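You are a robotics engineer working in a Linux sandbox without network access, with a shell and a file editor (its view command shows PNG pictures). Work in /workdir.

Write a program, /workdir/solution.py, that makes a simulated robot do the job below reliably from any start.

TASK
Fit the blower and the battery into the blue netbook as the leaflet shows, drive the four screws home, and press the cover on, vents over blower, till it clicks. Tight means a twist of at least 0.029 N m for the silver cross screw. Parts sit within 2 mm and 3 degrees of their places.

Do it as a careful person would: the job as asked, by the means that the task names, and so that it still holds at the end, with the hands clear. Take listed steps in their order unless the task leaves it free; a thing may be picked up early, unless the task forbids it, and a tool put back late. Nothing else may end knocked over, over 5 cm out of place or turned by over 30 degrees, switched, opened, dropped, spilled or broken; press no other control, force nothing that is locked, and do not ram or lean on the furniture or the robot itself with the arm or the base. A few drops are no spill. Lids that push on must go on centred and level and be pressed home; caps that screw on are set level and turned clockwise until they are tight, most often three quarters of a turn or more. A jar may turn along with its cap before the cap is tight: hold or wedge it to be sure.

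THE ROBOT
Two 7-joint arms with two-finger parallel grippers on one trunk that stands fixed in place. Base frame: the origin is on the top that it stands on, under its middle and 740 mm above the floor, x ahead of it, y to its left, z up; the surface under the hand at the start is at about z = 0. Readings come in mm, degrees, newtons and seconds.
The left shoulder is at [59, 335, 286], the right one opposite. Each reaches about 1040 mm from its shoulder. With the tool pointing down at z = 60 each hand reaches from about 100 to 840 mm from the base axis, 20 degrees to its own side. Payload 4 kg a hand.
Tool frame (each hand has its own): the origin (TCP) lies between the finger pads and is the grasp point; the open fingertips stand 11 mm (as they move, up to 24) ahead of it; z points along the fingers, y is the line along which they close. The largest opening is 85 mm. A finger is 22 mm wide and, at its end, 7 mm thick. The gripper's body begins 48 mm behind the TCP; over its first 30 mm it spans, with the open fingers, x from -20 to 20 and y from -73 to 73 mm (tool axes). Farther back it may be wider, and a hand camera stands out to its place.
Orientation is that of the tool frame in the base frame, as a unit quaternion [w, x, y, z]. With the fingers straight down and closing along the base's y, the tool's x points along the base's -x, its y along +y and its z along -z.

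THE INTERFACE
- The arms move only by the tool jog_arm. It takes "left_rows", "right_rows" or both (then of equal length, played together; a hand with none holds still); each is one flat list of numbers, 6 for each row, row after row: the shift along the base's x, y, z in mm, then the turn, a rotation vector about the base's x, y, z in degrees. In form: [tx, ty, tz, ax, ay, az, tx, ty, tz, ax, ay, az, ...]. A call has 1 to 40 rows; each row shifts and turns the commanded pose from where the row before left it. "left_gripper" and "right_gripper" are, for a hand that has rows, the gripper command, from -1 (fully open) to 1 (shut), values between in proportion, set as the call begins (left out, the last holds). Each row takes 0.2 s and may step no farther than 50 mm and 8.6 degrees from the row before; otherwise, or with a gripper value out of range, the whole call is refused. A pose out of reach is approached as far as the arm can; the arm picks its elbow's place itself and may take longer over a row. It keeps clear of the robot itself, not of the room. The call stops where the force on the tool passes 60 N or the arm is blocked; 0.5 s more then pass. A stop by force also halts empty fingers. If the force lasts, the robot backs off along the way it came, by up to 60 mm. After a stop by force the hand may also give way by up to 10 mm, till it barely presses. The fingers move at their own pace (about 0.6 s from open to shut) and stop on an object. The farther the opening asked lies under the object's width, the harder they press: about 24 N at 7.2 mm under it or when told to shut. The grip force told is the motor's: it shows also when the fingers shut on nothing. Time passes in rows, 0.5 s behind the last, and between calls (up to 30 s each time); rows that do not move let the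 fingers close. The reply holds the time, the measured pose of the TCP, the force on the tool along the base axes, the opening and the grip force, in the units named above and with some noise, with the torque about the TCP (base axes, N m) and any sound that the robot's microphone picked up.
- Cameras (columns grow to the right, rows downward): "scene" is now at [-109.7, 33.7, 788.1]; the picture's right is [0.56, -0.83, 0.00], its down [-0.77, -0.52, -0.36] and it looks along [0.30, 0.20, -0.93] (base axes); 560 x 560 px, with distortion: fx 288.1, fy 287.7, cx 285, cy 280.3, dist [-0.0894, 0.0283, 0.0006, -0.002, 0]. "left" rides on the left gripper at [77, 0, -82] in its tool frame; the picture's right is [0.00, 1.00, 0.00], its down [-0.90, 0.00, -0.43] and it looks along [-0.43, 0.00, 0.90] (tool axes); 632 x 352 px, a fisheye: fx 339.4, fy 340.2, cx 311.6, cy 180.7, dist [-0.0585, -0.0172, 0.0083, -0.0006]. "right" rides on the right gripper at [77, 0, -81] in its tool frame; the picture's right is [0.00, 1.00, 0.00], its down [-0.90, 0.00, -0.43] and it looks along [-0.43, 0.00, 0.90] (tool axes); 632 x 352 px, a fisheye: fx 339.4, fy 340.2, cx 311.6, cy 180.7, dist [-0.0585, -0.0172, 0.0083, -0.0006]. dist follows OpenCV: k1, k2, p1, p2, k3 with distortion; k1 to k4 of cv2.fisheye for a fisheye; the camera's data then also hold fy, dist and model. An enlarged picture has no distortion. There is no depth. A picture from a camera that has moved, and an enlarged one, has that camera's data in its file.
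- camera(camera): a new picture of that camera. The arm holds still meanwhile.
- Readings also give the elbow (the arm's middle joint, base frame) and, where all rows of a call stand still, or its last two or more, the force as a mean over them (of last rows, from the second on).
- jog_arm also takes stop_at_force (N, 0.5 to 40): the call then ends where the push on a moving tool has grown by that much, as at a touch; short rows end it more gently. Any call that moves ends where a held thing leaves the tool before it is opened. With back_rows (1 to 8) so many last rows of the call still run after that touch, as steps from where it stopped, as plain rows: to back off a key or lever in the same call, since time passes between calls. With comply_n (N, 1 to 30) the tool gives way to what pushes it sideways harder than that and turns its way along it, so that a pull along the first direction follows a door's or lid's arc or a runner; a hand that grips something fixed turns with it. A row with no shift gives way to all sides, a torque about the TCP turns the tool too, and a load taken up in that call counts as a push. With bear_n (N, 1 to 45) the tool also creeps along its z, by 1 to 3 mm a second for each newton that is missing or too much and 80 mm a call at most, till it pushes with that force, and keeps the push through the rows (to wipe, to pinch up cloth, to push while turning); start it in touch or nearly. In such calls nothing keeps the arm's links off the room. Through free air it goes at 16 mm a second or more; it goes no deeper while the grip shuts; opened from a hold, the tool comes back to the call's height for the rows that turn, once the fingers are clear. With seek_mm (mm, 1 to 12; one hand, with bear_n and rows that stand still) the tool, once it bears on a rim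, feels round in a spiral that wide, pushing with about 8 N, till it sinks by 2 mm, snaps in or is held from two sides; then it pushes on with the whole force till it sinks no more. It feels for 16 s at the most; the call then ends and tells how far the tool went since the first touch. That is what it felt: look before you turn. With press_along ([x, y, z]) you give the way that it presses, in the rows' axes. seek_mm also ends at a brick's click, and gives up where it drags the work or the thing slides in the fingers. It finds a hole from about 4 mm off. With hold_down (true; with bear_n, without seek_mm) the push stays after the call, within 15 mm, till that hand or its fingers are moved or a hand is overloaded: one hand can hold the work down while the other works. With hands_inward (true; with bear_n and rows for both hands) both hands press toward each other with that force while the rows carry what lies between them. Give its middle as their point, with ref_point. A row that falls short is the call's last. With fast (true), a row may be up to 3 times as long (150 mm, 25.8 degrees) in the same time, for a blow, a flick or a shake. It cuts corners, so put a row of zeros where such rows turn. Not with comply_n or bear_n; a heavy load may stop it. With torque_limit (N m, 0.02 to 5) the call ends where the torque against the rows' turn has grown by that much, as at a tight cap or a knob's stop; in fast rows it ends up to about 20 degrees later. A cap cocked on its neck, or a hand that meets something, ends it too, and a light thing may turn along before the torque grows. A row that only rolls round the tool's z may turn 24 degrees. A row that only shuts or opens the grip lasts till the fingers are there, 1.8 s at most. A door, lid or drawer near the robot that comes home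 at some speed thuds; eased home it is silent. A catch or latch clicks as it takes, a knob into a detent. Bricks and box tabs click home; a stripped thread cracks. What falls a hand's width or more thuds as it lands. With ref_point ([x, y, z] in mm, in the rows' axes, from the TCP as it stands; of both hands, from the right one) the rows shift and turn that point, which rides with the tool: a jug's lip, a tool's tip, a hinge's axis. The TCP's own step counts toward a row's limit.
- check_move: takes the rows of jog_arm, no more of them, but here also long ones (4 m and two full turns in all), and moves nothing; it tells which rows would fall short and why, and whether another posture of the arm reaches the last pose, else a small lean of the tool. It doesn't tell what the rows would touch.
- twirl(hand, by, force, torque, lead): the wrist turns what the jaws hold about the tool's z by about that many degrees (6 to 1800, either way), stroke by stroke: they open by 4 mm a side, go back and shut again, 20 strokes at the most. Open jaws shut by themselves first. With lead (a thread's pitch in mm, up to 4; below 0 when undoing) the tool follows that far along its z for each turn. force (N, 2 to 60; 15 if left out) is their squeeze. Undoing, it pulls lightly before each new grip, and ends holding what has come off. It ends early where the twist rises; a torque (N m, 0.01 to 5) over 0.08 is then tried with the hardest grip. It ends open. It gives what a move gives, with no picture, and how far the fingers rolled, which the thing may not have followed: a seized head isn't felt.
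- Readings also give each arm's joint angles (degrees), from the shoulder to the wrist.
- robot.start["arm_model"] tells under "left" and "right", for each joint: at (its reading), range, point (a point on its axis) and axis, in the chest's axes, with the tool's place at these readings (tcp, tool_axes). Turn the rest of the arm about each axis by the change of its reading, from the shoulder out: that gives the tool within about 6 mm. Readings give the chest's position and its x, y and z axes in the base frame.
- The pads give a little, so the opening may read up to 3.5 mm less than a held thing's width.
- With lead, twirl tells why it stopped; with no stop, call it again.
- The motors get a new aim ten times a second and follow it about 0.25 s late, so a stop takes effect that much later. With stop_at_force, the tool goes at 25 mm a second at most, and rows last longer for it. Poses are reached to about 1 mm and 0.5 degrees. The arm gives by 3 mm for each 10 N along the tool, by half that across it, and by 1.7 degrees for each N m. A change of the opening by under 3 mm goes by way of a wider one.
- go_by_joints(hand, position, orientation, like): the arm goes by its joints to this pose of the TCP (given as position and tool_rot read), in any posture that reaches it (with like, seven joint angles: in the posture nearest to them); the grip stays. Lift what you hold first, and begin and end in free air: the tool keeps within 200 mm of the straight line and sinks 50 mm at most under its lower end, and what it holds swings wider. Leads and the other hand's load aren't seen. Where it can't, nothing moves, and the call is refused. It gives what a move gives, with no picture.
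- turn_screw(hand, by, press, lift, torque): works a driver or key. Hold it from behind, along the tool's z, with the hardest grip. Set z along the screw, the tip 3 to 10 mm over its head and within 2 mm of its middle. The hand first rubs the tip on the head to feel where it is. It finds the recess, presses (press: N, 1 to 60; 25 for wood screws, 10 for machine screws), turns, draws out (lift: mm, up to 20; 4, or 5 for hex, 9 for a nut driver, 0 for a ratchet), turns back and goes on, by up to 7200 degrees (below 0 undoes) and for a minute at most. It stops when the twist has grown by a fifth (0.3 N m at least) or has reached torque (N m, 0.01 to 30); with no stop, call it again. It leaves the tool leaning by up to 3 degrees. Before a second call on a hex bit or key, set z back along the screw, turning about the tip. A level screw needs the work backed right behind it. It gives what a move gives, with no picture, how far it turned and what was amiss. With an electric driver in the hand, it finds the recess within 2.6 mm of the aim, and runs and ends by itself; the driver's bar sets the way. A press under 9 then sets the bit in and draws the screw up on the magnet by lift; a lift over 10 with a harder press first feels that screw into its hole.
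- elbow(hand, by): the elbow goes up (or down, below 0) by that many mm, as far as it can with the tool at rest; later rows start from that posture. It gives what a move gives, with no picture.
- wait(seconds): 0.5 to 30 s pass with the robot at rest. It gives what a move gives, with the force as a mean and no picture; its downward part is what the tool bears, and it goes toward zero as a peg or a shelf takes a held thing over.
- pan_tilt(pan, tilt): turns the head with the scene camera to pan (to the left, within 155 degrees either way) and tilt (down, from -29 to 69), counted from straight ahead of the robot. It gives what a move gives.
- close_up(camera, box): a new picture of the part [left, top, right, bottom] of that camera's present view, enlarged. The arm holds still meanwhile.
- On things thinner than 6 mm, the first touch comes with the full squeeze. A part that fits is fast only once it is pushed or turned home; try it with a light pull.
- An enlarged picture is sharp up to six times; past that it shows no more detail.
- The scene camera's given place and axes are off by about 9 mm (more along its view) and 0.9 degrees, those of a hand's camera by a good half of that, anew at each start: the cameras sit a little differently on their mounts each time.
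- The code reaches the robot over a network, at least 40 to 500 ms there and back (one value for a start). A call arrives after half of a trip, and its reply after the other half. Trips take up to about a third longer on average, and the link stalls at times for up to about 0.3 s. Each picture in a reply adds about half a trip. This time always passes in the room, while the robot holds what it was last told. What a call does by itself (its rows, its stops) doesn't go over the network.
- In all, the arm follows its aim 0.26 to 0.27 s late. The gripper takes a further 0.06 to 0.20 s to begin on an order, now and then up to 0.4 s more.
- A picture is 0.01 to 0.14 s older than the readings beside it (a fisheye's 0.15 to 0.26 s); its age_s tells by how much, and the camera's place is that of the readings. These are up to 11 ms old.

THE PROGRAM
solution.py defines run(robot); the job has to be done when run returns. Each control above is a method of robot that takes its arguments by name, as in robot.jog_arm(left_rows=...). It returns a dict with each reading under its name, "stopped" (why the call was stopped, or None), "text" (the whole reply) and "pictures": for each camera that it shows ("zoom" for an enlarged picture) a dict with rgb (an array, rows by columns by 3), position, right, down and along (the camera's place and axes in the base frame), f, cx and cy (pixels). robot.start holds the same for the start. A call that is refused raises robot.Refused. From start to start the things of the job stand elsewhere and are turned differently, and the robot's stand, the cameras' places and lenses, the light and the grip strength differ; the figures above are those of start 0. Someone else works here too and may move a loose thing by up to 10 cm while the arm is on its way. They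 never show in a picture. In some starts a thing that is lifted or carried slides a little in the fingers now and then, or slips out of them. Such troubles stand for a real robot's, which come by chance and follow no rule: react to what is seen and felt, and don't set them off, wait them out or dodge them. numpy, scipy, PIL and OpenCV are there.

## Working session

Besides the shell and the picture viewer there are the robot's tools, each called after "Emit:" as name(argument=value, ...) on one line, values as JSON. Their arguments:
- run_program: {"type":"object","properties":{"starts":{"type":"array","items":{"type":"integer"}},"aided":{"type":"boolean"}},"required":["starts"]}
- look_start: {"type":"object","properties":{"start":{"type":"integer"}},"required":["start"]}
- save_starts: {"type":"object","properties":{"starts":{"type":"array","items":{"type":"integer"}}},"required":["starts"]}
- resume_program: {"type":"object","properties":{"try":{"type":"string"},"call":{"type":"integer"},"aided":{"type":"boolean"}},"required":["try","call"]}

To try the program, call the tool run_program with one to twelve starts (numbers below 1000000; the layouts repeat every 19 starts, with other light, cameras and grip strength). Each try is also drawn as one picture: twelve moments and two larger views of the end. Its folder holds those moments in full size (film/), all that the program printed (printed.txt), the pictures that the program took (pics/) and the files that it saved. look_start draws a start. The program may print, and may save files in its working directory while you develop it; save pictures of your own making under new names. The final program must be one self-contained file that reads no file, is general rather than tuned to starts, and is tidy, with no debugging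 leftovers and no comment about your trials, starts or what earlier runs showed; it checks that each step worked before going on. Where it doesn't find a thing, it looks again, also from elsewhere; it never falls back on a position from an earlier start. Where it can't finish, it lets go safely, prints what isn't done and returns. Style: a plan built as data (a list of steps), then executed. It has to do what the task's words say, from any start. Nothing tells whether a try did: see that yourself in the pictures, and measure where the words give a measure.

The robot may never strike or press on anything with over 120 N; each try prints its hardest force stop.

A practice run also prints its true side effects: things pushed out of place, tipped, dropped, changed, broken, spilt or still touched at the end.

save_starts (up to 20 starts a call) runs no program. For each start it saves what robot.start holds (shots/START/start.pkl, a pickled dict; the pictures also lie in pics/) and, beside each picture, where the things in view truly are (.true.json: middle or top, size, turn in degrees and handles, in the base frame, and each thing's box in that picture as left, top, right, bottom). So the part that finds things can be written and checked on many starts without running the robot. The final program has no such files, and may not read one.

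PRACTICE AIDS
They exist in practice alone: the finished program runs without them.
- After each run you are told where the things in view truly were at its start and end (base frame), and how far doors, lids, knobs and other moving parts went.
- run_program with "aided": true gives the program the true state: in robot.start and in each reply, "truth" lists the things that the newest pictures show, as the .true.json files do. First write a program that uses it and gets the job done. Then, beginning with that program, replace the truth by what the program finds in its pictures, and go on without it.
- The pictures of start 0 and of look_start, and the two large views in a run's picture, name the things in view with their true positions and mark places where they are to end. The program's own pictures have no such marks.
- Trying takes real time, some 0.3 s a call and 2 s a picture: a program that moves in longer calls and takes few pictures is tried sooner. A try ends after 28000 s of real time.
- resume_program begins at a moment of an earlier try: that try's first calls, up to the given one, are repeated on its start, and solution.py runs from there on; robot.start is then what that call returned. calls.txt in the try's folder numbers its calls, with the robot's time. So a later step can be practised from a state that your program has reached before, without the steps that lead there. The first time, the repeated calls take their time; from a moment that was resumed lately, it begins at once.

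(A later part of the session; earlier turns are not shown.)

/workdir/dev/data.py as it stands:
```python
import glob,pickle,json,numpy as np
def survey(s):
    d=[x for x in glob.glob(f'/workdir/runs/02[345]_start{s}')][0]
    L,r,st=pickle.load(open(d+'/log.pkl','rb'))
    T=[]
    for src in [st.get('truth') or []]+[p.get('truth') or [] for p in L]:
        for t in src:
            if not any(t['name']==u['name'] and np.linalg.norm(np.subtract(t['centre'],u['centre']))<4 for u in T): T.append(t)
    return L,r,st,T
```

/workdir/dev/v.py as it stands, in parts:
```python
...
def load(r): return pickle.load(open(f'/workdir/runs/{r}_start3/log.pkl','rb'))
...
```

```bash
cd /workdir; cat src/i_fitting.py src/j_plan.py; cat dev/hooks.py dev/r.py dev/v.py dev/pv.py
```

```text
# ---------------------------------------------------------------- the steps of the job

SEATS = {"blower": flat(-85, 43.7, 10), "battery": flat(0, -50, 10), "cover": flat(0, 0, 19)}
SCREW_SET, SCREW_HOME, TAB_TOP, BATTERY_TOP = 15.0, 10.0, 18.2, 19.0
RECESS, STROKE = 3.0, 94


class Fitter(Handler):
    def track_netbook(self, view):
        """Refine the netbook's pose from a picture of a part of it; search for it if it has been moved."""
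        for part in (self.blower, self.battery):
            if part.seat is not None:
                view.hide(box_corners(*part.blocks(part.pose)))
        fit = measure(NETBOOK, [view], self.netbook.pose, 2, (0.7, 0.7, 0, 0, 0, 0.2))
        if fit.score > 0.6:
            self.note(self.netbook, fit.pose)
        return fit

    def fit_part(self, part):
        """Put the blower or the battery into its bay."""
        seat = SEATS[part.name]
        self.pick(part, self.netbook.pose @ seat)
        self.carry(self.netbook.pose @ seat)
        self.track_netbook(self.check_grip())
        self.ease_in(self.netbook.pose @ seat, 10, 3, 1.5, 0.7)
        self.hand.jog([[0] * 6] * 5, bear_n=8)
        self.hand.nudge(self.hand.pose)
        self.release()
        self.check_seated(part)

    def check_seated(self, part):
        self.track_netbook(self.locate(part))
        seat = inverse(self.netbook.pose) @ part.pose
        error = inverse(SEATS[part.name]) @ seat
        if length(error[:3, 3]) > 1.5 or length(turn_of(error)) > 2:
            raise Trouble(f"the {part.name} doesn't sit in its place")
        self.note(part, part.pose, seat)

    def hole(self, index, height):
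        """Midway between the middle of a standoff and that of the battery's tab over it."""
        middle = (apply(self.netbook.pose, (*HOLES[index], 0)) + apply(self.battery.pose, (*TABS[index], 0))) / 2
        return flat(*middle[:2], height)

    def set_screw(self, index):
        """Stand a screw in its hole."""
        hand = self.pick_screw(self.hole(index, SCREW_SET))
        self.carry(self.hole(index, SCREW_SET))
        head = apply(self.held_pose, (0, 0, SCREW.level))
        view = hand.look(head, 14)
        seen = screw_heads([view], head, 4, self.held_pose[2, 3])
        if seen and seen[0].ring > 0.55:
            self.hold(self.held.thing, inverse(hand.pose) @ flat(*(seen[0].pose - self.held_pose)[:3, 3]) @ self.held_pose)
        beside = flat(*3.7 * hand.pose[:2, 1]) @ self.hole(index, TAB_TOP)
        self.slide_along_sight(SCREW.level, self.feel(beside, 5, 2, below=5))
        hand.lift(2)
        if not self.ease_in(self.hole(index, SCREW_SET), 5.2, 2, 1.5, 0.8):
            raise Trouble("the screw doesn't find its hole")
        screw = self.held.thing
        self.release()
        view = self.view_of(screw, 14)
        seen = screw_heads([view], screw.middle, 5, SCREW_SET)
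        if not seen or apart(seen[0].pose, self.hole(index, 0)) > 1.5:
            raise Trouble("the screw doesn't stand in its hole")
        self.forget(screw)

    def slide_along_sight(self, level, drop):
        """A touch has shown the held thing to be lower by `drop`: move it along the camera's ray to `level`."""
        pose = self.held_pose
        ray = apply(pose, (0, 0, level)) - apply(self.hand.pose @ self.hand.eye, self.hand.mount[:3])
        self.hold(self.held.thing, inverse(self.hand.pose) @ flat(*(ray * -drop / ray[2])) @ pose)

    def pick_screw(self, goal):
        for _ in range(10):
            if not self.screws:
                self.survey()
                self.find_things()
            if not self.screws:
                break
            if self.pick(min(self.screws, key=lambda screw: apart(screw.pose, goal)), goal):
                return self.hand
        raise Trouble("no loose screw is in sight")

    # -- driving

    def driving_stance(self, hand, index, grip):
        """The stance in the middle of a stroke. The driver may lean a little where the arm needs that."""
        tip = self.hole(index, SCREW_SET + SCREW.level - RECESS)
        across = np.cross((0, 0, 1), unit((tip[:3, 3] - hand.linkage.shoulder) * (1, 1, 0)))
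        options = list(itertools.product(leans(2, 6), range(0, 360, 15)))
        return hand.stance([tip @ frame(turn=lean * across) @ flat(yaw=yaw) @ inverse(grip) for lean, yaw in options], 21,
                           [5 * abs(lean) for lean, _ in options], rise=20, rolls=(-STROKE / 2, 0, STROKE / 2))

    def take_driver(self, index):
        """Have the driver in a hand that can drive this screw."""
        grip, home = inverse(self.driver.holds[0][1][0]), self.driver.pose
        scores = {hand: self.driving_stance(hand, index, grip).score + 12 * (self.held is not None and hand is self.hand)
                  for hand in self.hands.values() if self.best_grasp(self.driver, home, home, [hand])}
        hand = max(scores, key=scores.get, default=None)
        if hand is None or scores[hand] < UNFIT / 2:
            raise Trouble("no hand can reach both the screwdriver and the screw")
        if self.held and hand is not self.hand:
            self.stow_driver()
        if not self.held:
            self.pick(self.driver, home, [hand])
            self.driver_stowed = False

    def check_driver(self):
        hand = self.hand
        view = hand.look(apply(self.held_pose, (0, 0, 85)), 75)
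        pivot = hand.pose @ flat(z=8)
        fit = measure(DRIVER, [view], self.held_pose, 4, (2, 0.3, 0.5, 0.7, 1.5, 0), pivot)
        if fit.score > 0.3:
            self.hold(self.driver, inverse(hand.pose) @ fit.pose)

    def drive_screw(self, index):
        self.take_driver(index)
        hand = self.hand
        stance = self.driving_stance(hand, index, self.held.grip)
        hand.approach(stance, 20)
        self.check_driver()
        axis = stance.pose @ self.held.grip
        beside = apply(self.battery.pose, (np.clip(TABS[index][0], -92, 92), min(TABS[index][1], 22.5), 0))
        beside = flat(*beside[:2], BATTERY_TOP) @ frame(turn=turn_of(axis))
        self.hold_at(flat(z=14) @ beside)
        drop = self.feel(beside, 6, 2, below=6)
        self.hold(self.driver, inverse(hand.pose) @ flat(z=-drop) @ self.held_pose)
        hand.lift(14)
        self.check_driver()
        start = frame(self.hole(index, 0)[:3, 3], turn_of(axis)) @ flat(yaw=STROKE / 2)
        swivel, depth = stance.posture[2] + hand.swing(-STROKE / 2), SCREW_SET + SCREW.level - RECESS
        for _ in range(40):
            pose = flat(z=depth + RECESS + 2) @ start @ inverse(self.held.grip)
            hand.hop(pose, hand.linkage.solve(pose, swivel)[0][0])
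            hand.settle(pose, 0.7)
            rows = [[0] * 6] * 2 + [[0, 0, 0, *(-STROKE / 11 * start[:3, 2])]] * 11
            reply = hand.jog(rows, bear_n=8, torque_limit=0.07, ref_point=(self.held_pose - hand.pose)[:3, 3])
            depth = self.held_pose[2, 3]
            tight = reply["stopped"] and depth < SCREW_HOME + SCREW.level - RECESS + 1 and self.tighten(start[:3, 2])
            hand.lift(RECESS + 2)
            if tight:
                return hand.lift(15)
        raise Trouble("the screw doesn't get tight")

    def twist(self):
        return np.mean([self.hand.command("wait", seconds=0.5)[self.hand.side + "_torque"][2] for _ in range(6)])

    def tighten(self, axis):
        for _ in range(4):
            if self.twist() > 0.075:
                return True
            self.hand.jog([[0, 0, 0, *(-4 * axis)]] * 2, ref_point=(self.held_pose - self.hand.pose)[:3, 3])
        return False

    def stow_driver(self):
        if not self.held:
            return
        view = self.locate(self.foot)
        goal = flat(*self.foot.pose[:2, 3], self.driver.base)
        self.carry(goal)
        self.check_driver()
        if not self.ease_in(goal, 38, 3, 5, 1.2):
            raise Trouble("the screwdriver doesn't go into its foot")
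        self.driver_yaw = yaw_of(self.held_pose)
        self.release()
        self.driver_stowed = True

    def fit_cover(self):
        seat = SEATS["cover"]
        self.pick(self.cover, self.netbook.pose @ seat)
        self.carry(self.netbook.pose @ seat)
        self.check_grip()
        self.link.heard = ""
        self.ease_in(self.netbook.pose @ seat, 12, 3, 3.5, 1)
        self.hand.jog([[0] * 6] * 5, bear_n=8)
        self.hand.nudge(self.hand.pose)
        self.release()
        self.locate(self.cover)

# ---------------------------------------------------------------- the plan

Step = namedtuple("Step", "words action arguments")


def make_plan(fitter):
    return [Step("look at the table", fitter.look_round, ()),
            Step("fit the blower", fitter.fit_part, (fitter.blower,)),
            Step("fit the battery", fitter.fit_part, (fitter.battery,)),
            *[Step(f"stand a screw in hole {index + 1}", fitter.set_screw, (index,)) for index in range(4)],
            *[Step(f"drive the screw in hole {index + 1} home", fitter.drive_screw, (index,)) for index in range(4)],
            Step("put the screwdriver back", fitter.stow_driver, ()),
            Step("press the cover on", fitter.fit_cover, ()),
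            Step("take the hands away", fitter.park, ())]


def run(robot):
    fitter = Fitter(robot)
    for step in make_plan(fitter):
        step.action(*step.arguments)

# ======== development hooks ========
import pickle as _pk, time as _time, traceback as _tb, os as _os, sys as _sys
LOG=[]; TAG=['']; TRUTH=[None]; CALLS=[]; WALL={}; FIT=[None]
_T0=_time.time()
_look=Camera.look
def _logged(self,point,radius):
    v=_look(self,point,radius)
    if v is not None:
        d=dict(rgb=cv2.imencode('.png',v.rgb.astype(np.uint8))[1].tobytes(),f=v.f,centre=v.centre,carrier=v.carrier,aim=v.aim,mount=v.mount.copy(),
               clear=cv2.imencode('.png',v.clear)[1].tobytes(),cam=self.name,t=self.link.now['t'],point=np.array(point,float),radius=radius,
               tag=TAG[0]+':'+'<'.join(_sys._getframe(i).f_code.co_name for i in (2,3,4)),truth=TRUTH[0],call=len(CALLS))
        if self.name!='scene':
            d.update(tool=self.pose,opening=self.opening)
            if FIT[0] and FIT[0].held: d['held']=(FIT[0].held.thing.name,FIT[0].held.grip)
        LOG.append(d); v.index=len(LOG)-1
    return v
Camera.look=_logged
_call=Link.call
def _called(self,control,**a):
    t=_time.time(); r=_call(self,control,**a); w=WALL.setdefault(control,[0,0]); w[0]+=1; w[1]+=_time.time()-t
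    if r.get('truth'): TRUTH[0]=r['truth']
    CALLS.append((control,{k:np.array(v) if isinstance(v,np.ndarray) else v for k,v in a.items()},{k:v for k,v in r.items() if k not in('pictures','truth','arm_model')},TAG[0]))
    for l in r['text'].splitlines():
        if any(k in l for k in('heard','leant','left the tool','blocked')): say('   !!',control,l[:150])
    return r
Link.call=_called
_OUT=open('trace.txt','w',buffering=1)
def say(*a): print(f'[{len(CALLS)} p{len(LOG)} t{CALLS and FIT[0].link.now["t"] or 0:.0f}]',*a,file=_OUT)
def show(T): return np.round(np.r_[T[:3,3],yaw_of(T),tilt_of(T)],1).tolist()
def brief(x):
    if isinstance(x,Fit): return f'Fit({show(x.pose)} {x.score:.2f} {x.shown:.2f})'
    if isinstance(x,Sighting): return f'Head({show(x.pose)[:3]} {x.ring:.2f} {x.cross:.2f})'
    if isinstance(x,Grasp): return f'Grasp({x.hand.side} {show(x.hold@inverse(DOWN))} {x.posture.round().tolist()} {x.score:.0f})'
    if isinstance(x,Stance): return f'Stance({show(x.pose@inverse(DOWN))} {None if x.posture is None else x.posture.round().tolist()} {x.score:.0f})'
    if isinstance(x,(Thing,)): return x.name
    if isinstance(x,Hand): return x.side
    if isinstance(x,View): return f'p{x.index}'
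    if isinstance(x,Model): return [k for k,v in globals().items() if v is x][0]
    if isinstance(x,np.ndarray): return str(show(x)) if x.shape==(4,4) else str(np.round(x,1).tolist())
    if isinstance(x,(list,tuple)): return '['+' '.join(brief(y) for y in x[:6])+']'
    if isinstance(x,(float,np.floating)): return f'{x:.2f}'
    return str(x)
_depth=[0]
def watch(owner,name,args=9,inner=False):
    f=owner[name] if isinstance(owner,dict) else getattr(owner,name)
    def g(*a,**k):
        quiet=_depth[0]>0; _depth[0]+=not inner
        try: r=f(*a,**k)
        finally: _depth[0]-=not inner
        b=a if isinstance(owner,dict) else a[1:]
        if not quiet: say(' ',name,*[brief(x) for x in b[:args]],'->',brief(r))
        return r
    if isinstance(owner,dict): owner[name]=g
    else: setattr(owner,name,g)
for _n,_k in (('search',2),('fit_lying',2),('measure',2),('screw_heads',2),('specks',0)): watch(globals(),_n,_k)
for _n,_k in (('best_grasp',1),('driving_stance',2),('free_place',1),('twist',0)): watch(Fitter,_n,_k)
for _n,_k in (('feel',2),('take',1),('hold',2),('use',1)): watch(Fitter,_n,_k,True)
_jog=Hand.jog
def _jogged(self,rows,**o):
    r=_jog(self,rows,**o)
    if 'bear_n' in o or self.side+'_gripper' in o:
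        h=FIT[0].held
        say('  jog',{k:v for k,v in o.items() if k!='ref_point'},show(FIT[0].held_pose if h else self.pose),'open',self.opening,r[self.side+'_contact_force'],r[self.side+'_torque'],r['stopped'] or '')
    return r
Hand.jog=_jogged
def snapshot(f):
    return dict(call=len(CALLS),start={k:v for k,v in _START[0].items() if k!='truth'},room={k:[tuple(b) for b in v] for k,v in f.room.items()},
        mounts={k:c.mount.copy() for k,c in {**f.hands,'scene':f.head}.items()},cal={k:h.calibrated for k,h in f.hands.items()},
        things={k:(t.pose,t.seat) for k,t in f.things.items()},screws=[(s.name,s.pose) for s in f.screws],hand=f.hand and f.hand.side,
        held=f.held and (f.held.thing.name,f.held.grip),plain={k:v for k,v in f.__dict__.items() if isinstance(v,(bool,int,float,set))})
_START=[None]
def restore(robot,S):
    now=robot.start; robot.start=S['start']; f=Fitter(robot); f.link.now=now
    f.room.clear(); f.room.update({k:[Box(*b) for b in v] for k,v in S['room'].items()})
    for k,c in {**f.hands,'scene':f.head}.items(): c.mount[:]=S['mounts'][k]
    for k,h in f.hands.items(): h.calibrated=S['cal'][k]
    for k,t in f.things.items(): t.pose,t.seat=S['things'][k]
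    for n,p in S['screws']: s=new_screw(0); s.name=n; s.pose=p; f.screws.append(s)
    f.numbers=itertools.count(50); f.hand=f.hands.get(S['hand']); f.__dict__.update(S['plain'])
    if S['held']: f.hold(f.things[S['held'][0]],S['held'][1])
    return f
STATES={}
_make_plan=make_plan; _run=run; _Fitter=Fitter
RESUME=None; ONLY=None
def make_plan(f):
    FIT[0]=f
    def wrap(i,step):
        def action(*a):
            TAG[0]=str(i); STATES.setdefault(i,snapshot(f)); say('STEP',i,step.words)
            try: return step.action(*a)
            except Exception as e:
                say('TROUBLE',repr(e),'at',' < '.join(x.name for x in _tb.extract_tb(e.__traceback__)[::-1] if x.name not in('g','action'))); raise
        return step._replace(action=action)
    return [wrap(i,s) for i,s in enumerate(_make_plan(f)) if ONLY is None or i in ONLY]
def run(robot):
    global Fitter
    TRUTH[0]=robot.start.get('truth'); _START[0]=robot.start
    if RESUME:
        S=_pk.load(open(f'/workdir/runs/{RESUME[0]}/states.pkl','rb'))[RESUME[1]]; _START[0]=S['start']; f=restore(robot,S); Fitter=lambda robot: f
    try: _run(robot)
    finally:
        say('END wall',round(_time.time()-_T0),'cpu',round(_time.process_time()),{k:(n,round(t)) for k,(n,t) in WALL.items()})
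        _pk.dump((LOG,CALLS),open('log.pkl','wb')); _pk.dump(STATES,open('states.pkl','wb'))
RESUME=('030_start0',7); ONLY=(7,11)
import sys,pickle,glob,numpy as np,cv2,time
from PIL import Image,ImageDraw
for f in sorted(glob.glob('/workdir/src/[a-y]_*.py')): exec(compile(open(f).read(),f,'exec'))
np.set_printoptions(precision=2,suppress=True,linewidth=170)
def qpose(p,q):
    T=np.eye(4); T[:3,:3]=Rotation.from_quat([q[1],q[2],q[3],q[0]]).as_matrix(); T[:3,3]=p; return T
MOUNT={'left':np.zeros(6),'right':np.zeros(6),'scene':np.zeros(6)}
def oldview(p):
    if p['cam']=='scene':
        c=np.eye(4); c[:3,3]=p['position']; return View(p,c,MOUNT['scene'])
    T=qpose(p['tcp'],p['quat']); v=View(p,T@flat(77.2,0,-81.4),MOUNT[p['cam']]); v.tool=T; return v
def load(r): return pickle.load(open(f'/workdir/runs/{r}_start3/log.pkl','rb'))
def overlay(view,model,pose,size=None,reach=0.8,text=''):
    im=(255*(view.rgb/255)**0.7); im[view.clear==0]*=(1,0.6,0.6); k=2
    I=Image.fromarray(im.astype(np.uint8)).resize((im.shape[1]*k,)*2,Image.BICUBIC); d=ImageDraw.Draw(I)
    if model is not None:
      m=match_edges(model,pose,view,reach)
      for u,f,o in zip(view.pixels(apply(pose,m.points)),m.found,m.offsets):
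        x,y=(u+0.5)*k; d.ellipse([x-2,y-2,x+2,y+2],fill=(0,255,0) if f and abs(o)<1 else (255,0,0))
    if size: I=I.resize((size,size),Image.LANCZOS)
    ImageDraw.Draw(I).text((3,3),text,fill=(255,255,0))
    return I
def sheet(ims,n,path='/tmp/a.png'):
    w,h=ims[0].size; W=Image.new('RGB',(w*n,h*((len(ims)+n-1)//n)))
    for k,I in enumerate(ims): W.paste(I,((k%n)*w,(k//n)*h))
    W.save(path)
def show(T): return np.r_[T[:3,3],yaw_of(T),tilt_of(T)]
def loadlog(run,mounts=None):
    L,C=pickle.load(open(glob.glob(f'/workdir/runs/{run}')[0]+'/log.pkl','rb')); V=[]
    for i,d in enumerate(L):
        v=View.__new__(View); v.__dict__.update(d); v.index=i
        v.rgb=cv2.imdecode(np.frombuffer(d['rgb'],np.uint8),1).astype(np.float32); v.clear=cv2.imdecode(np.frombuffer(d['clear'],np.uint8),0)
        if mounts is not None: v.mount=mounts[d['cam']]
        V.append(v)
    return V,C
def truth_of(V,name):
    T=[]
    for v in V:
        for t in v.truth or []:
            if t['name']==name and not any(np.linalg.norm(np.subtract(t['centre'],u['centre']))<3 for u in T): T.append(t)
    return T
from v import *
# pv.py run size ncols idx...
V,C=loadlog(sys.argv[1]); size=int(sys.argv[2])
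ims=[]
for i in sys.argv[4:]:
    v=V[int(i)]; I=overlay(v,None,None,size,text=f'{i} {v.tag}'); ims.append(I)
sheet(ims,int(sys.argv[3]))
```

```bash
cd /workdir; grep -l turn_screw runs/*/calls.txt; for f in $(grep -l turn_screw runs/*/calls.txt); do echo == $f; grep -n turn_screw $f | cut -c1-400; done; cat dev/mock.py dev/m1.py dev/d1.py
```

```text
runs/011_start3/calls.txt
runs/013_start3/calls.txt
runs/014_start3/calls.txt
runs/015_start3/calls.txt
runs/016_start3/calls.txt
runs/017_start3/calls.txt
runs/018_start3/calls.txt
runs/019_start3/calls.txt
runs/020_start3/calls.txt
== runs/011_start3/calls.txt
70:70 190.1 s turn_screw
== runs/013_start3/calls.txt
81:81 259.2 s turn_screw
== runs/014_start3/calls.txt
79:79 254.7 s turn_screw
84:84 278.0 s turn_screw
89:89 346.7 s turn_screw
94:94 352.3 s turn_screw
== runs/015_start3/calls.txt
92:92 247.0 s turn_screw
97:97 249.6 s turn_screw
== runs/016_start3/calls.txt
79:79 228.6 s turn_screw
84:84 231.4 s turn_screw
== runs/017_start3/calls.txt
79:79 285.6 s turn_screw
81:81 333.8 s turn_screw
== runs/018_start3/calls.txt
79:79 287.3 s turn_screw
81:81 334.3 s turn_screw
83:83 378.2 s turn_screw
85:85 386.1 s turn_screw
87:87 393.9 s turn_screw
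== runs/019_start3/calls.txt
79:79 287.3 s turn_screw
81:81 334.4 s turn_screw
83:83 378.4 s turn_screw
86:86 387.4 s turn_screw
88:88 395.2 s turn_screw
90:90 403.0 s turn_screw
92:92 410.8 s turn_screw
94:94 426.4 s turn_screw
96:96 435.7 s turn_screw
98:98 443.7 s turn_screw
100:100 451.5 s turn_screw
102:102 459.5 s turn_screw
104:104 467.5 s turn_screw
106:106 475.5 s turn_screw
== runs/020_start3/calls.txt
79:79 287.3 s turn_screw
81:81 334.3 s turn_screw
83:83 380.8 s turn_screw
"""kinematic mock of the robot, for planning tests"""
import numpy as np
from scipy.spatial.transform import Rotation
from data import survey
import pickle,glob
class Mock:
    class Refused(Exception): pass
    def __init__(s,n,S):
        L,r,st,T=survey(n); s.S=S; s.start=dict(st,truth=T); s.now=dict(st)
        p=pickle.load(open(f'/workdir/shots/{n}/start.pkl','rb')); s.start['pictures']=p['pictures']; s.L=L
        s.link={h:S.Linkage(st['arm_model'][h],np.array(st['chest position'])) for h in('left','right')}
    def rep(s,**k): return dict(s.now,stopped=None,text='',**k)
    def go_by_joints(s,hand,position,orientation,like):
        s.now['t']+=1+np.abs(np.subtract(like,s.now[hand+'_joint angles'])).max()/20
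        s.now.update({hand+'_position':position,hand+'_tool_rot':orientation,hand+'_joint angles':like}); return s.rep()
    def wait(s,seconds): return s.rep()
    def pan_tilt(s,**k): return s.rep()
    def camera(s,camera): return dict(text='',pictures={'scene':[p for p in s.L if p['tag']=='all'][0]})
    def close_up(s,camera,box): return dict(text='',pictures={'zoom':[p for p in s.L if p['tag']=='tile'][0]})
import sys,time; sys.path.insert(0,'/workdir')
import solution as S, numpy as np
from mock import Mock
for n in map(int,sys.argv[1:]):
    r=Mock(n,S); b=S.Bench(r); b.park(); t=time.time()
    for h,y in zip(b.hands.values(),(-460,560)):
        h.face((170,y,0),450,yaws=(-15,0,15,165,180,195)); print(h.posture.round(),(h.pose@h.eye)[:3,3].round(),time.time()-t); h.park()
    h=b.hands['right']
    for d,s,roll in ((200, 20, 120), (290, 0, 40), (190, 25, -40), (230, -15, -120)):
        h.face(np.array([235,350,16.]),d,s,roll=roll); print(h.posture.round(),(h.pose@h.eye)[:3,3].round(),time.time()-t)
from v import *
V,C=loadlog(sys.argv[1])
last=None
for i,(c,a,r,tag) in enumerate(C):
    if int(tag)<1: continue
    if c=='go_by_joints':
        h=a['hand']; last=np.array(a['position']); print(i,'hop  err',np.round(r[h+'_position']-last,1),np.round(last,1)) if len(sys.argv)>2 else 0; got=np.array(r[h+'_position'])
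    if c=='jog_arm' and 'stop_at_force' in a:
        p=np.array(r[h+'_position']); print(i,'touch: hop err',np.round((got-last)[:2],1),'after, vs cmd',np.round((p-last)[:2],1),'vs got',np.round((p-got)[:2],1),r['stopped'] is not None,r[h+'_contact_force'])
```

```bash
cd /workdir; cat runs/031_start0/trace.txt | cut -c1-220 | head -90
```

```text
[0 p0 t0] STEP 7 drive the screw in hole 1 home
[0 p0 t0]   best_grasp screwdriver -> Grasp(right [0.0, 0.0, 106.0, -90.0, 0.0] [36.0, 41.0, 0.0, 85.0, -0.0, 54.0, 54.0] -4)
[0 p0 t0]   driving_stance right 0 -> Stance([225.2, 307.5, 130.0, -120.0, 0.0] [75.0, 57.0, 0.0, 47.0, -0.0, 76.0, -15.0] 36)
[0 p0 t0]   best_grasp screwdriver -> Grasp(left [0.0, 0.0, 106.0, -90.0, 0.0] [39.0, 43.0, 0.0, 80.0, 0.0, 57.0, -129.0] -14)
[0 p0 t0]   driving_stance left 0 -> Stance([232.5, 306.5, 129.8, -120.0, 4.0] [8.0, 4.0, 0.0, 144.0, 0.0, 36.0, -68.0] 7)
[0 p0 t0]   best_grasp screwdriver -> Grasp(right [0.0, 0.0, 106.0, -90.0, 0.0] [36.0, 41.0, 0.0, 85.0, -0.0, 54.0, 54.0] -4)
[0 p0 t0]   use right -> right
[3 p1 t642]   search FOOT [p0] -> Fit([487.7, -16.1, 0.0, 1.6, 0.0] 0.89 0.85)
[3 p1 t642]   best_grasp screwdriver -> Grasp(right [0.0, 0.0, 106.0, -90.0, 0.0] [36.0, 41.0, 0.0, 85.0, -0.0, 54.0, 54.0] 4)
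[4 p1 t644]   jog {'right_gripper': 0.16666666666666674} [450.9, 21.2, 153.2, 134.7, 173.0] open 35.2 [0.3, -0.5, 0.5] [0.01, -0.02, 0.01] 
[9 p2 t651]   fit_lying FOOT [p0 p1] -> Fit([487.7, -16.2, 0.0, 3.9, 0.0] 0.84 1.00)
[9 p2 t651]   measure FOOT [p1] -> Fit([487.7, -16.2, 0.0, 3.9, 0.0] 0.76 1.00)
[12 p2 t660]   jog {'right_gripper': 1.0} [487.8, -15.9, 112.2, 90.0, 180.0] open 22.9 [-0.3, 0.6, 0.4] [-0.02, 0.0, 0.03] 
[13 p2 t661]   jog {'right_gripper': 0.16666666666666674} [487.8, -15.9, 112.1, 90.0, 180.0] open 35.2 [-0.3, 0.5, -0.5] [0.0, 0.0, 0.03] 
[15 p2 t665]   jog {'right_gripper': 1.0} [487.6, -15.5, 112.1, 112.6, 179.8] open 22.1 [-1.0, -0.1, 0.3] [-0.07, 0.03, 0.01] 
[15 p2 t665]   hold screwdriver [-0.6, -0.0, 106.1, 112.6, 179.8] -> None
[16 p2 t666]   take screwdriver -> True
[16 p2 t666]   driving_stance right 0 -> Stance([225.2, 308.3, 130.1, -112.4, 0.2] [76.0, 57.0, 0.0, 46.0, 0.0, 76.0, -8.0] 35)
[20 p3 t675]   measure DRIVER [p2] -> Fit([225.5, 308.4, 44.5, -45.2, 0.8] 0.56 0.47)
[20 p3 t675]   hold screwdriver [0.4, 0.2, 105.9, 112.6, 179.1] -> None
[26 p3 t687]   feel [225.0, 292.6, 19.0, -45.0, 0.9] 6 -> 0.67
[26 p3 t687]   hold screwdriver [0.4, 0.1, 106.6, 112.6, 179.1] -> None
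[29 p4 t690]   measure DRIVER [p3] -> Fit([225.7, 293.9, 33.0, -45.2, 2.2] 0.61 0.45)
[29 p4 t690]   hold screwdriver [1.3, 0.2, 106.1, 112.6, 177.7] -> None
[34 p4 t701]   jog {'bear_n': 8, 'torque_limit': 0.07} [227.4, 308.8, 23.5, -91.7, 1.2] open 22.1 [1.1, -0.8, 8.4] [-0.07, -0.09, 0.03] 
[37 p4 t712]   jog {'bear_n': 8, 'torque_limit': 0.07} [226.9, 308.5, 23.3, -92.0, 0.9] open 22.1 [0.2, -0.7, 8.2] [-0.1, -0.04, -0.03] 
[43 p4 t726]   jog {'bear_n': 8, 'torque_limit': 0.07} [225.4, 308.4, 26.1, -92.0, 1.0] open 22.1 [0.8, 0.9, 8.3] [-0.15, 0.08, 0.01] 
[49 p4 t741]   jog {'bear_n': 8, 'torque_limit': 0.07} [226.8, 309.0, 22.9, -92.1, 1.6] open 22.1 [1.2, -0.3, 6.5] [-0.07, -0.1, 0.0] 
[55 p4 t756]   jog {'bear_n': 8, 'torque_limit': 0.07} [226.9, 308.8, 22.8, -92.0, 1.3] open 22.1 [2.0, -1.1, 15.4] [-0.06, -0.16, 0.02] 
[58 p4 t766]   jog {'bear_n': 8, 'torque_limit': 0.07} [226.5, 308.2, 22.6, -92.0, 1.1] open 22.1 [0.1, -0.9, 6.8] [-0.05, 0.11, 0.0] 
[61 p4 t777]   jog {'bear_n': 8, 'torque_limit': 0.07} [226.4, 308.5, 22.4, -91.9, 1.3] open 22.1 [0.0, -1.4, 7.3] [-0.08, 0.0, 0.0] 
[67 p4 t792]   jog {'bear_n': 8, 'torque_limit': 0.07} [226.1, 308.2, 22.4, -91.9, 1.4] open 21.5 [1.2, 0.8, 7.5] [0.08, -0.06, -0.02] 
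[70 p4 t802]   jog {'bear_n': 8, 'torque_limit': 0.07} [226.5, 308.7, 22.2, -91.9, 1.1] open 21.5 [-0.1, 0.0, 7.9] [0.0, -0.06, 0.03] 
[73 p4 t813]   jog {'bear_n': 8, 'torque_limit': 0.07} [226.8, 309.0, 22.0, -92.0, 1.1] open 21.5 [1.3, -1.6, 9.0] [-0.14, -0.02, 0.01] 
[76 p4 t823]   jog {'bear_n': 8, 'torque_limit': 0.07} [225.8, 309.4, 24.5, -91.7, 0.8] open 21.5 [0.2, -1.3, 7.6] [-0.09, 0.06, -0.01] 
[79 p4 t834]   jog {'bear_n': 8, 'torque_limit': 0.07} [226.2, 308.7, 24.4, -92.0, 1.1] open 21.5 [0.0, -1.4, 8.0] [-0.16, 0.05, -0.01] 
[82 p4 t845]   jog {'bear_n': 8, 'torque_limit': 0.07} [225.4, 308.6, 18.3, -92.0, 1.0] open 21.5 [-1.4, -1.5, 7.9] [-0.12, 0.12, 0.0] 
[88 p4 t861]   jog {'bear_n': 8, 'torque_limit': 0.07} [225.5, 308.7, 18.2, -91.8, 1.1] open 21.5 [0.5, -2.7, 8.0] [-0.14, 0.0, 0.0] 
[91 p4 t874]   jog {'bear_n': 8, 'torque_limit': 0.07} [227.0, 306.9, 18.0, -91.9, 1.0] open 21.5 [1.1, -1.7, 6.9] [-0.25, -0.02, 0.05] 
[96 p4 t888]   jog {'bear_n': 8, 'torque_limit': 0.07} [228.0, 306.0, 18.0, -92.0, 1.1] open 21.5 [-0.6, -4.1, 7.1] [-0.17, -0.01, 0.0] 
[99 p4 t901]   jog {'bear_n': 8, 'torque_limit': 0.07} [227.1, 307.0, 18.1, -91.8, 0.9] open 21.1 [0.9, -0.8, 7.2] [-0.21, -0.07, 0.01] 
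[102 p4 t913]   jog {'bear_n': 8, 'torque_limit': 0.07} [228.0, 306.4, 18.0, -92.2, 0.6] open 21.1 [0.6, -3.4, 8.1] [-0.42, -0.06, 0.07] 
[108 p4 t930]   jog {'bear_n': 8, 'torque_limit': 0.07} [226.1, 308.4, 18.1, -92.0, 1.1] open 21.1 [1.2, -0.7, 8.1] [-0.06, -0.07, 0.02] 
[113 p4 t945]   jog {'bear_n': 8, 'torque_limit': 0.07} [225.7, 309.2, 18.0, -92.2, 0.9] open 21.1 [1.6, -1.4, 8.9] [-0.07, -0.04, 0.02] 
[116 p4 t957]   jog {'bear_n': 8, 'torque_limit': 0.07} [227.2, 307.2, 18.0, -91.9, 0.8] open 21.1 [0.9, -3.0, 7.8] [-0.25, -0.1, 0.04] 
[119 p4 t969]   jog {'bear_n': 8, 'torque_limit': 0.07} [227.8, 306.8, 18.0, -92.0, 1.2] open 21.1 [0.9, -4.4, 9.2] [-0.37, -0.1, 0.03] 
[124 p4 t984]   jog {'bear_n': 8, 'torque_limit': 0.07} [226.3, 308.5, 18.2, -92.1, 0.8] open 21.1 [0.8, -0.5, 7.7] [-0.16, -0.01, -0.02] 
[127 p4 t996]   jog {'bear_n': 8, 'torque_limit': 0.07} [226.8, 307.6, 18.0, -91.8, 0.7] open 21.1 [0.5, -1.0, 7.6] [-0.19, -0.01, 0.02] 
[130 p4 t1009]   jog {'bear_n': 8, 'torque_limit': 0.07} [227.1, 307.6, 18.0, -91.9, 0.9] open 21.1 [1.1, -1.3, 7.2] [-0.21, 0.02, 0.04] 
[135 p4 t1023]   jog {'bear_n': 8, 'torque_limit': 0.07} [226.2, 308.4, 17.9, -92.0, 1.0] open 21.1 [1.1, -1.2, 7.7] [-0.11, -0.04, 0.0] 
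[141 p4 t1038]   jog {'bear_n': 8, 'torque_limit': 0.07} [226.4, 308.7, 18.2, -92.1, 1.4] open 21.1 [1.9, 0.1, 6.5] [-0.01, -0.05, -0.03] 
[144 p4 t1050]   jog {'bear_n': 8, 'torque_limit': 0.07} [226.5, 308.2, 18.1, -91.9, 1.0] open 21.1 [0.9, -0.5, 8.0] [-0.14, 0.04, 0.01] 
[147 p4 t1062]   jog {'bear_n': 8, 'torque_limit': 0.07} [226.9, 307.6, 18.3, -92.0, 0.8] open 21.1 [1.2, -2.3, 9.2] [-0.22, -0.03, 0.06] 
[150 p4 t1074]   jog {'bear_n': 8, 'torque_limit': 0.07} [226.7, 308.8, 18.0, -91.7, 0.8] open 21.1 [1.6, -0.6, 8.6] [-0.13, -0.02, -0.01] 
[153 p4 t1086]   jog {'bear_n': 8, 'torque_limit': 0.07} [226.2, 309.1, 18.2, -91.8, 1.0] open 21.1 [0.0, -0.4, 7.3] [-0.17, -0.01, 0.02] 
[159 p4 t1102]   jog {'bear_n': 8, 'torque_limit': 0.07} [227.4, 306.8, 18.0, -91.9, 0.9] open 21.1 [1.4, -1.3, 8.6] [-0.13, -0.06, 0.05] 
[162 p4 t1114]   jog {'bear_n': 8, 'torque_limit': 0.07} [226.6, 309.1, 18.4, -92.1, 1.1] open 21.1 [0.1, 0.0, 5.8] [-0.13, -0.01, 0.0] 
[165 p4 t1126]   jog {'bear_n': 8, 'torque_limit': 0.07} [226.7, 309.1, 18.1, -91.7, 1.2] open 21.1 [1.4, -1.2, 8.9] [-0.15, -0.04, 0.02] 
[168 p4 t1138]   jog {'bear_n': 8, 'torque_limit': 0.07} [226.7, 308.7, 18.2, -91.9, 0.9] open 21.1 [1.4, -1.1, 8.2] [-0.09, -0.01, 0.08] 
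[171 p4 t1150]   jog {'bear_n': 8, 'torque_limit': 0.07} [226.3, 308.3, 18.2, -91.8, 0.9] open 21.1 [0.0, -1.4, 6.7] [-0.1, -0.02, -0.01] 
[174 p4 t1162]   jog {'bear_n': 8, 'torque_limit': 0.07} [226.8, 307.7, 18.1, -91.7, 1.0] open 21.1 [0.6, -1.8, 6.7] [-0.14, -0.07, 0.0] 
[180 p4 t1177]   jog {'bear_n': 8, 'torque_limit': 0.07} [226.7, 307.8, 18.0, -92.0, 0.8] open 21.1 [1.8, -1.5, 7.6] [-0.19, 0.01, 0.02] 
[183 p4 t1189]   jog {'bear_n': 8, 'torque_limit': 0.07} [226.9, 307.7, 18.0, -92.0, 0.8] open 21.1 [0.1, -0.8, 9.1] [-0.19, 0.03, 0.07] 
[187 p4 t1203]   jog {'bear_n': 8, 'torque_limit': 0.07} [226.8, 308.2, 18.2, -91.9, 1.1] open 21.1 [0.9, -2.5, 8.8] [-0.11, 0.04, 0.06] 
[188 p4 t1204] TROUBLE Trouble("the screw doesn't get tight") at drive_screw
[188 p4 t1204] END wall 1070 cpu 3 {'go_by_joints': (134, 329), 'wait': (4, 3), 'close_up': (4, 5), 'jog_arm': (46, 343)}
```

```bash
cd /workdir; for r in 011 013 014 015 016 017 018 019 020; do echo == $r; cut -c1-420 runs/${r}_start3/printed.txt | grep -i -E "turn_screw|turned|recess|amiss|stopp" | head -8; done; ls runs/018_start3; cat dev/e15.py | head -60
```

```text
== 011
turn 63 [217.4, 109.3, 130.1] [0.0, -0.317, 0.948, 0.004] [-0.3, 0.5, -0.5] [29.8, 65.0, -85.7, 96.2, 65.5, 83.1, 93.4] ['turned: 0.0', 'stopped: the bit has found no recess'] the bit has found no recess ['stopped', 'text', 't', 'chest position', 'chest axes', 'head pan, tilt', 'turned', 'truth', 'pictures']
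== 013
go left [407. 509. 129.] err [132.2  68.5 -23.4] [24.6  6.5 67.8] q [-37.  21.   5. 125. -40.  31. -84.] dq 92.2 dt 4.7 stopped (left hand): the force on the tool passed its limit at 60 N (the readings are from after the stop); the commanded pose is now the measured one
touch [295.2, 135.1, 44.3] [-1.0, 0.6, 0.4] [0.01, 0.07, 0.0] ['stops so far: 1, the hardest at 60 N', 'stopped in row 5 (right hand): the force on the tool changed']
touch [184.8, 49.7, 32.1] [-0.3, -0.5, -1.8] [-0.02, 0.0, -0.02] ['stops so far: 1, the hardest at 60 N', 'stopped in row 21 (right hand): the force on the tool change']
touch [217.6, 110.6, 46.5] [-0.3, -0.7, -0.8] [-0.02, -0.01, 0.04] ['stops so far: 1, the hardest at 60 N', 'stopped in row 18 (right hand): the force on the tool change']
turn 39 [217.4, 108.4, 146.5] [-0.002, 0.052, 0.999, 0.009] [-1.7, -2.0, 5.8] [-85.7, -36.2, -137.3, 96.5, -29.0, 57.9, 132.5] ['stops so far: 1, the hardest at 60 N', 'turned: 0.0', 'stopped: the bit has found no recess'] the bit has found no recess
== 014
turn 36 [225.1, 110.9, 136.7] [-0.006, 0.637, 0.771, 0.012] [0.1, 0.2, 0.6] [-75.0, -47.3, -113.6, 96.6, -47.8, 67.3, 75.0] ['the right forearm leant on something, up to 70 N', 'hardest press of base, trunk or arm so far: 69 N', 'stops so far: 2, the hardest at 60 N', 'stopped: the arm was blocked; the commanded pose is now the measured one', 'turned: 0.0'] the arm was blocked; the commanded pose is now the measured 
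turn 20 [220.5, 112.5, 139.9] [-0.017, 0.876, 0.483, 0.007] [0.6, 0.1, 0.1] [-74.7, -47.0, -113.3, 96.6, -48.3, 67.9, 31.9] ['the right forearm leant on something, up to 61 N', 'hardest press of base, trunk or arm so far: 69 N', 'stops so far: 2, the hardest at 60 N', 'turned: 0.0', 'stopped: the bit has found no recess'] the bit has found no recess
turn 63 [217.3, 110.1, 130.2] [-0.002, -0.064, 0.998, 0.002] [0.0, -1.3, 0.6] [-90.4, -36.2, -145.2, 96.8, -24.8, 54.7, 141.9] ['hardest press of base, trunk or arm so far: 69 N', 'stops so far: 2, the hardest at 60 N', 'turned: 0.0', 'stopped: the bit has found no recess'] the bit has found no recess
turn 2 [217.2, 110.8, 130.3] [0.0, 0.257, 0.966, -0.001] [0.1, 0.6, 0.6] [-78.0, -44.3, -122.1, 95.9, -41.3, 63.8, 118.2] ['hardest press of base, trunk or arm so far: 69 N', 'stops so far: 2, the hardest at 60 N', 'turned: 0.0', 'stopped: the wrist has no room to roll'] the wrist has no room to roll
== 015
turn 0 [217.0, 110.2, 139.1] [-0.001, 0.707, 0.707, 0.0] [0.6, -0.2, -0.1] [65.9, 32.0, -6.4, 96.6, 4.2, 51.6, 16.1] ['stops so far: 1, the hardest at 60 N', 'turned: 0.0', 'stopped: shut, and nothing is held'] shut, and nothing is held
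turn 0 [218.8, 110.3, 148.4] [-0.001, 0.707, 0.707, 0.0] [0.3, -0.2, -0.6] [67.8, 31.1, -3.2, 95.9, 1.9, 53.0, 18.3] ['stops so far: 1, the hardest at 60 N', 'turned: 0.0', 'stopped: shut, and nothing is held'] shut, and nothing is held
== 016
goq [ True] [70. 28. -0. 92.  0. 60. 20.] [45.3, 20.8, -7.8, 102.7, 1.3, 56.8, 64.8] [168.3, -229.9, 679.4] 5.5 0.2 ['stops so far: 1, the hardest at 60 N', 'stopped (right hand): the held thing left the tool; the commanded pose is now the measured one']
turn 0 [217.3, 110.4, 139.2] [-0.001, 0.707, 0.707, 0.001] [0.5, 0.3, -0.2] [74.5, 31.6, 6.5, 96.9, -4.4, 51.7, 23.9] ['stops so far: 1, the hardest at 60 N', 'turned: 0.0', 'stopped: shut, and nothing is held'] shut, and nothing is held
turn 0 [218.8, 110.7, 147.6] [-0.001, 0.707, 0.707, 0.001] [0.4, -0.4, -1.2] [69.9, 31.0, -0.1, 96.0, 0.0, 52.9, 20.1] ['stops so far: 1, the hardest at 60 N', 'turned: 0.0', 'stopped: shut, and nothing is held'] shut, and nothing is held
== 017
turn 59 [216.4, 109.1, 137.3] [0.0, -0.643, 0.766, -0.002] [0.6, -0.8, -0.2] [71.3, 31.8, 1.4, 97.0, -0.6, 51.4, -169.8] ['stops so far: 1, the hardest at 60 N', 'turned: 576.0'] None
turn 48 [215.8, 109.6, 135.4] [0.001, 0.72, -0.694, 0.003] [-0.6, -0.3, -0.6] [61.9, 33.0, -12.9, 96.5, 9.1, 51.8, -166.4] ['stops so far: 1, the hardest at 60 N', 'turned: 818.0'] None
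== 018
turn 43 [217.3, 109.9, 125.4] [-0.005, 0.945, 0.326, 0.002] [0.1, -0.3, 0.8] [0.04, -0.02, -0.02] [40.9, 42.0, -47.6, 97.1, 36.2, 56.7, -63.4] ['stops so far: 1, the hardest at 60 N', 'turned: 680.0', 'stopped: the twist has grown'] the twist has grown
turn 8 [216.8, 110.8, 125.6] [0.001, 0.966, 0.258, 0.003] [0.3, 0.1, 0.7] [0.03, -0.02, -0.03] [43.3, 41.1, -44.2, 96.5, 33.8, 56.5, -69.9] ['stops so far: 1, the hardest at 60 N', 'turned: 0.0', 'stopped: the twist has grown'] the twist has grown
turn 8 [216.9, 111.0, 125.6] [0.002, 0.982, 0.187, 0.002] [-1.0, -0.3, 0.7] [-0.02, 0.05, 0.03] [45.1, 40.0, -40.8, 96.4, 31.1, 55.6, -76.0] ['stops so far: 1, the hardest at 60 N', 'turned: 0.0', 'stopped: the twist has grown'] the twist has grown
== 019
turn 0.03 8 [217.3, 110.5, 125.5] -66.6 ['turned: 0.0', 'stopped: the twist has grown']
turn 0.03 8 [217.2, 110.7, 125.5] -72.4 ['turned: 0.0', 'stopped: the twist has grown']
turn 0.04 8 [216.9, 110.5, 125.5] -78.0 ['turned: 0.0', 'stopped: the twist has grown']
turn 0.05 8 [216.5, 110.9, 125.4] -84.2 ['turned: 0.0', 'stopped: the twist has grown']
turn 0.06 16 [216.9, 111.1, 125.4] 63.6 ['turned: 0.0', 'stopped: the twist has grown']
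turn 0.08 9 [217.2, 110.1, 125.5] 54.7 ['turned: 0.0', 'stopped: the twist has grown']
turn 0.1 8 [216.6, 111.2, 125.5] 45.5 ['turned: 0.0', 'stopped: the twist has grown']
turn 0.13 8 [215.8, 111.4, 125.7] 40.2 ['turned: 0.0', 'stopped: the twist has grown']
== 020
calls.txt
film.png
log.pkl
printed.txt
solution.py
def goq(b,h,p,R,like):
    q,ok,_=b.K[h].solve(np.array(p,float),R,[like]); t=b.r['t']
    b.do('go_by_joints',hand=h,position=[float(x) for x in p],orientation=quat(R),like=[float(x) for x in q[0]])
    print('goq',ok,np.round(q[0]),b.r[h+'_joint angles'],b.r[h+'_elbow'],round(b.r['t']-t,1),b.r[h+'_opening'],extra(b.r))
def run(robot):
    b=B(robot); b.K={h:Kin(AM[h],np.array(CH)) for h in('left','right')}
    b.do('wait',seconds=0.5)
    b.move('right',[300,-300,300])
    h='left'
    def sc(tag):
        zoom(b,h,1.2,tag); tr(b,'blue netbook'); print(b.r[h+'_contact_force'],b.r[h+'_torque'])
    C=np.array([371,415,0.]); RC=rotv([0,0,71.3])
    R=down(251.3); G=C+RC@[0,-66,22.7+tip(10)]
    goq(b,h,G+[0,0,100],R,[-10,30,0,100,0,50,60]); grip(b,h,26); b.move(h,G+[0,0,20],R); fine(b,h,G,R); sc('pre')
    grip(b,h,0); b.move(h,G+[0,0,40],R,step=10); b.do('wait',seconds=2); sc('held')
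    N=np.array([234.3,50.7,0.]); RN=rotv([0,0,-90])
    Q=N+RN@[0,-66,26.7+tip(10)]
    goq(b,h,[330,300,100],down(150),[10,10,0,130,0,30,-20]); sc('carry')
    R=down(90)
    goq(b,h,Q+[0,0,40],R,[70,20,0,130,0,30,-20]); b.do('wait',seconds=1); sc('hover')
    fine(b,h,Q+[0,0,14],R); sc('hover')
    touch(b,h,20,3); sc('touch'); bear(b,h,6); sc('bear')
    grip(b,h,24); b.move(h,Q+[0,0,60],R); sc('after')
    b.save()
```

```bash
cd /workdir; cat dev/s2.py dev/data.py; cat dev/s3.py | head -60; python3 -c "
import pickle
d=pickle.load(open('dev/s2.pkl','rb')); print(type(d), list(d)[:3] if isinstance(d,dict) else len(d))
p=pickle.load(open('shots/0/start.pkl','rb')); print(p['arm_model']['right']['range'])
"
```

```text
from v import *
RUNS={int(d.split('start')[1])%19:d.split('/')[-1] for d in sorted(glob.glob('/workdir/runs/02[78]_start*'))}
OFF={'netbook blower':(BLOWER,(0,0,-4),0),'flat netbook battery':(BATTERY,(0,-7,-5),12),'blue netbook cover':(COVER,(0,0,-7),14),'screwdriver foot':(FOOT,(0,0,-20),0)}
def alltruth(s,V):
    from data import survey
    T=list(survey(s)[3])
    for v in V:
        for t in v.truth or []:
            if not any(t['name']==u['name'] and np.linalg.norm(np.subtract(t['centre'],u['centre']))<4 for u in T): T.append(t)
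    return T
def case(s):
    M={'scene':np.zeros(6)}; V,C=loadlog(RUNS[s],M); return V,M['scene'],alltruth(s,V)
if __name__=='__main__':
  R={}
  for s in map(int,sys.argv[1:]) if sys.argv[1:] else range(19):
    V,mount,T=case(s); t0=time.time(); lo,hi=(-40,-600),(520,900)
    nb=[t for t in T if t['name']=='blue netbook'][0]; N=flat(*nb['centre'][:2],0,-90)
    f=search(NETBOOK,V,lo,hi,0,(10,10,15,0,0,10)); out='%2d nb %s %.2f %.2f'%(s,np.round(show(f.pose)-show(N))[:4],*f[1:]) if f else '%d nb NONE'%s
    g=measure(NETBOOK,V,N,20,play=(.1,.1,.1,0,0,.05),mount=mount); out+=' cal %.2f'%g.score; R[s]={'mount':mount.copy(),'blue netbook':N}
    for name,(model,off,base) in OFF.items():
        t=[t for t in T if t['name']==name][0]; P=flat(*t['centre'],t['yaw'])@frame(off)
        f=search(model,V,lo,hi,base,LEVEL if model is FOOT else LOOSE); R[s][name]=f.pose if f else None
        out+=' | '+name.split()[-1]+(' %s %.2f %.2f'%(np.round(show(f.pose)-show(P))[[0,1,2,3,4] if model is not FOOT else [0,1]].astype(int),*f[1:]) if f else ' NONE')
    print(out,'%.0fs'%(time.time()-t0),flush=True)
  if len(R)==19: pickle.dump(R,open('s2.pkl','wb'))
import glob,pickle,json,numpy as np
def survey(s):
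    d=[x for x in glob.glob(f'/workdir/runs/02[345]_start{s}')][0]
    L,r,st=pickle.load(open(d+'/log.pkl','rb'))
    T=[]
    for src in [st.get('truth') or []]+[p.get('truth') or [] for p in L]:
        for t in src:
            if not any(t['name']==u['name'] and np.linalg.norm(np.subtract(t['centre'],u['centre']))<4 for u in T): T.append(t)
    return L,r,st,T
from v import *
from s2 import case,OFF
from multiprocessing import Pool
def one(s):
    cv2.setNumThreads(1)
    V,mount,T=case(s); lo,hi=WORK_LOW,WORK_HIGH
    nb=[t for t in T if t['name']=='blue netbook']; N=flat(*(nb[0]['centre'][:2] if nb else (235,450)),0,-90)
    f=search(NETBOOK,V,lo,hi,0); c=V[0].carrier
    mount[:3]+=(N-f.pose)[:3,3]@c[:3,:3]
    g=measure(NETBOOK,V,N,6,np.zeros(6),mount=mount); R={'mount':mount.copy(),'blue netbook':N}
    for name,(model,off,base) in OFF.items():
        t=[t for t in T if t['name']==name][0]; R[name]=flat(*t['centre'],t['yaw'])@frame(off)
    return R
if __name__=='__main__':
    with Pool(2) as p: pickle.dump(dict(enumerate(p.map(one,range(19)))),open('s2.pkl','wb'))
<class 'dict'> [0, 1, 2]
[[-175.0, 175.0], [-126.0, 126.0], [-175.0, 175.0], [2.0, 145.0], [-175.0, 175.0], [-117.0, 117.0], [-175.0, 175.0]]
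```

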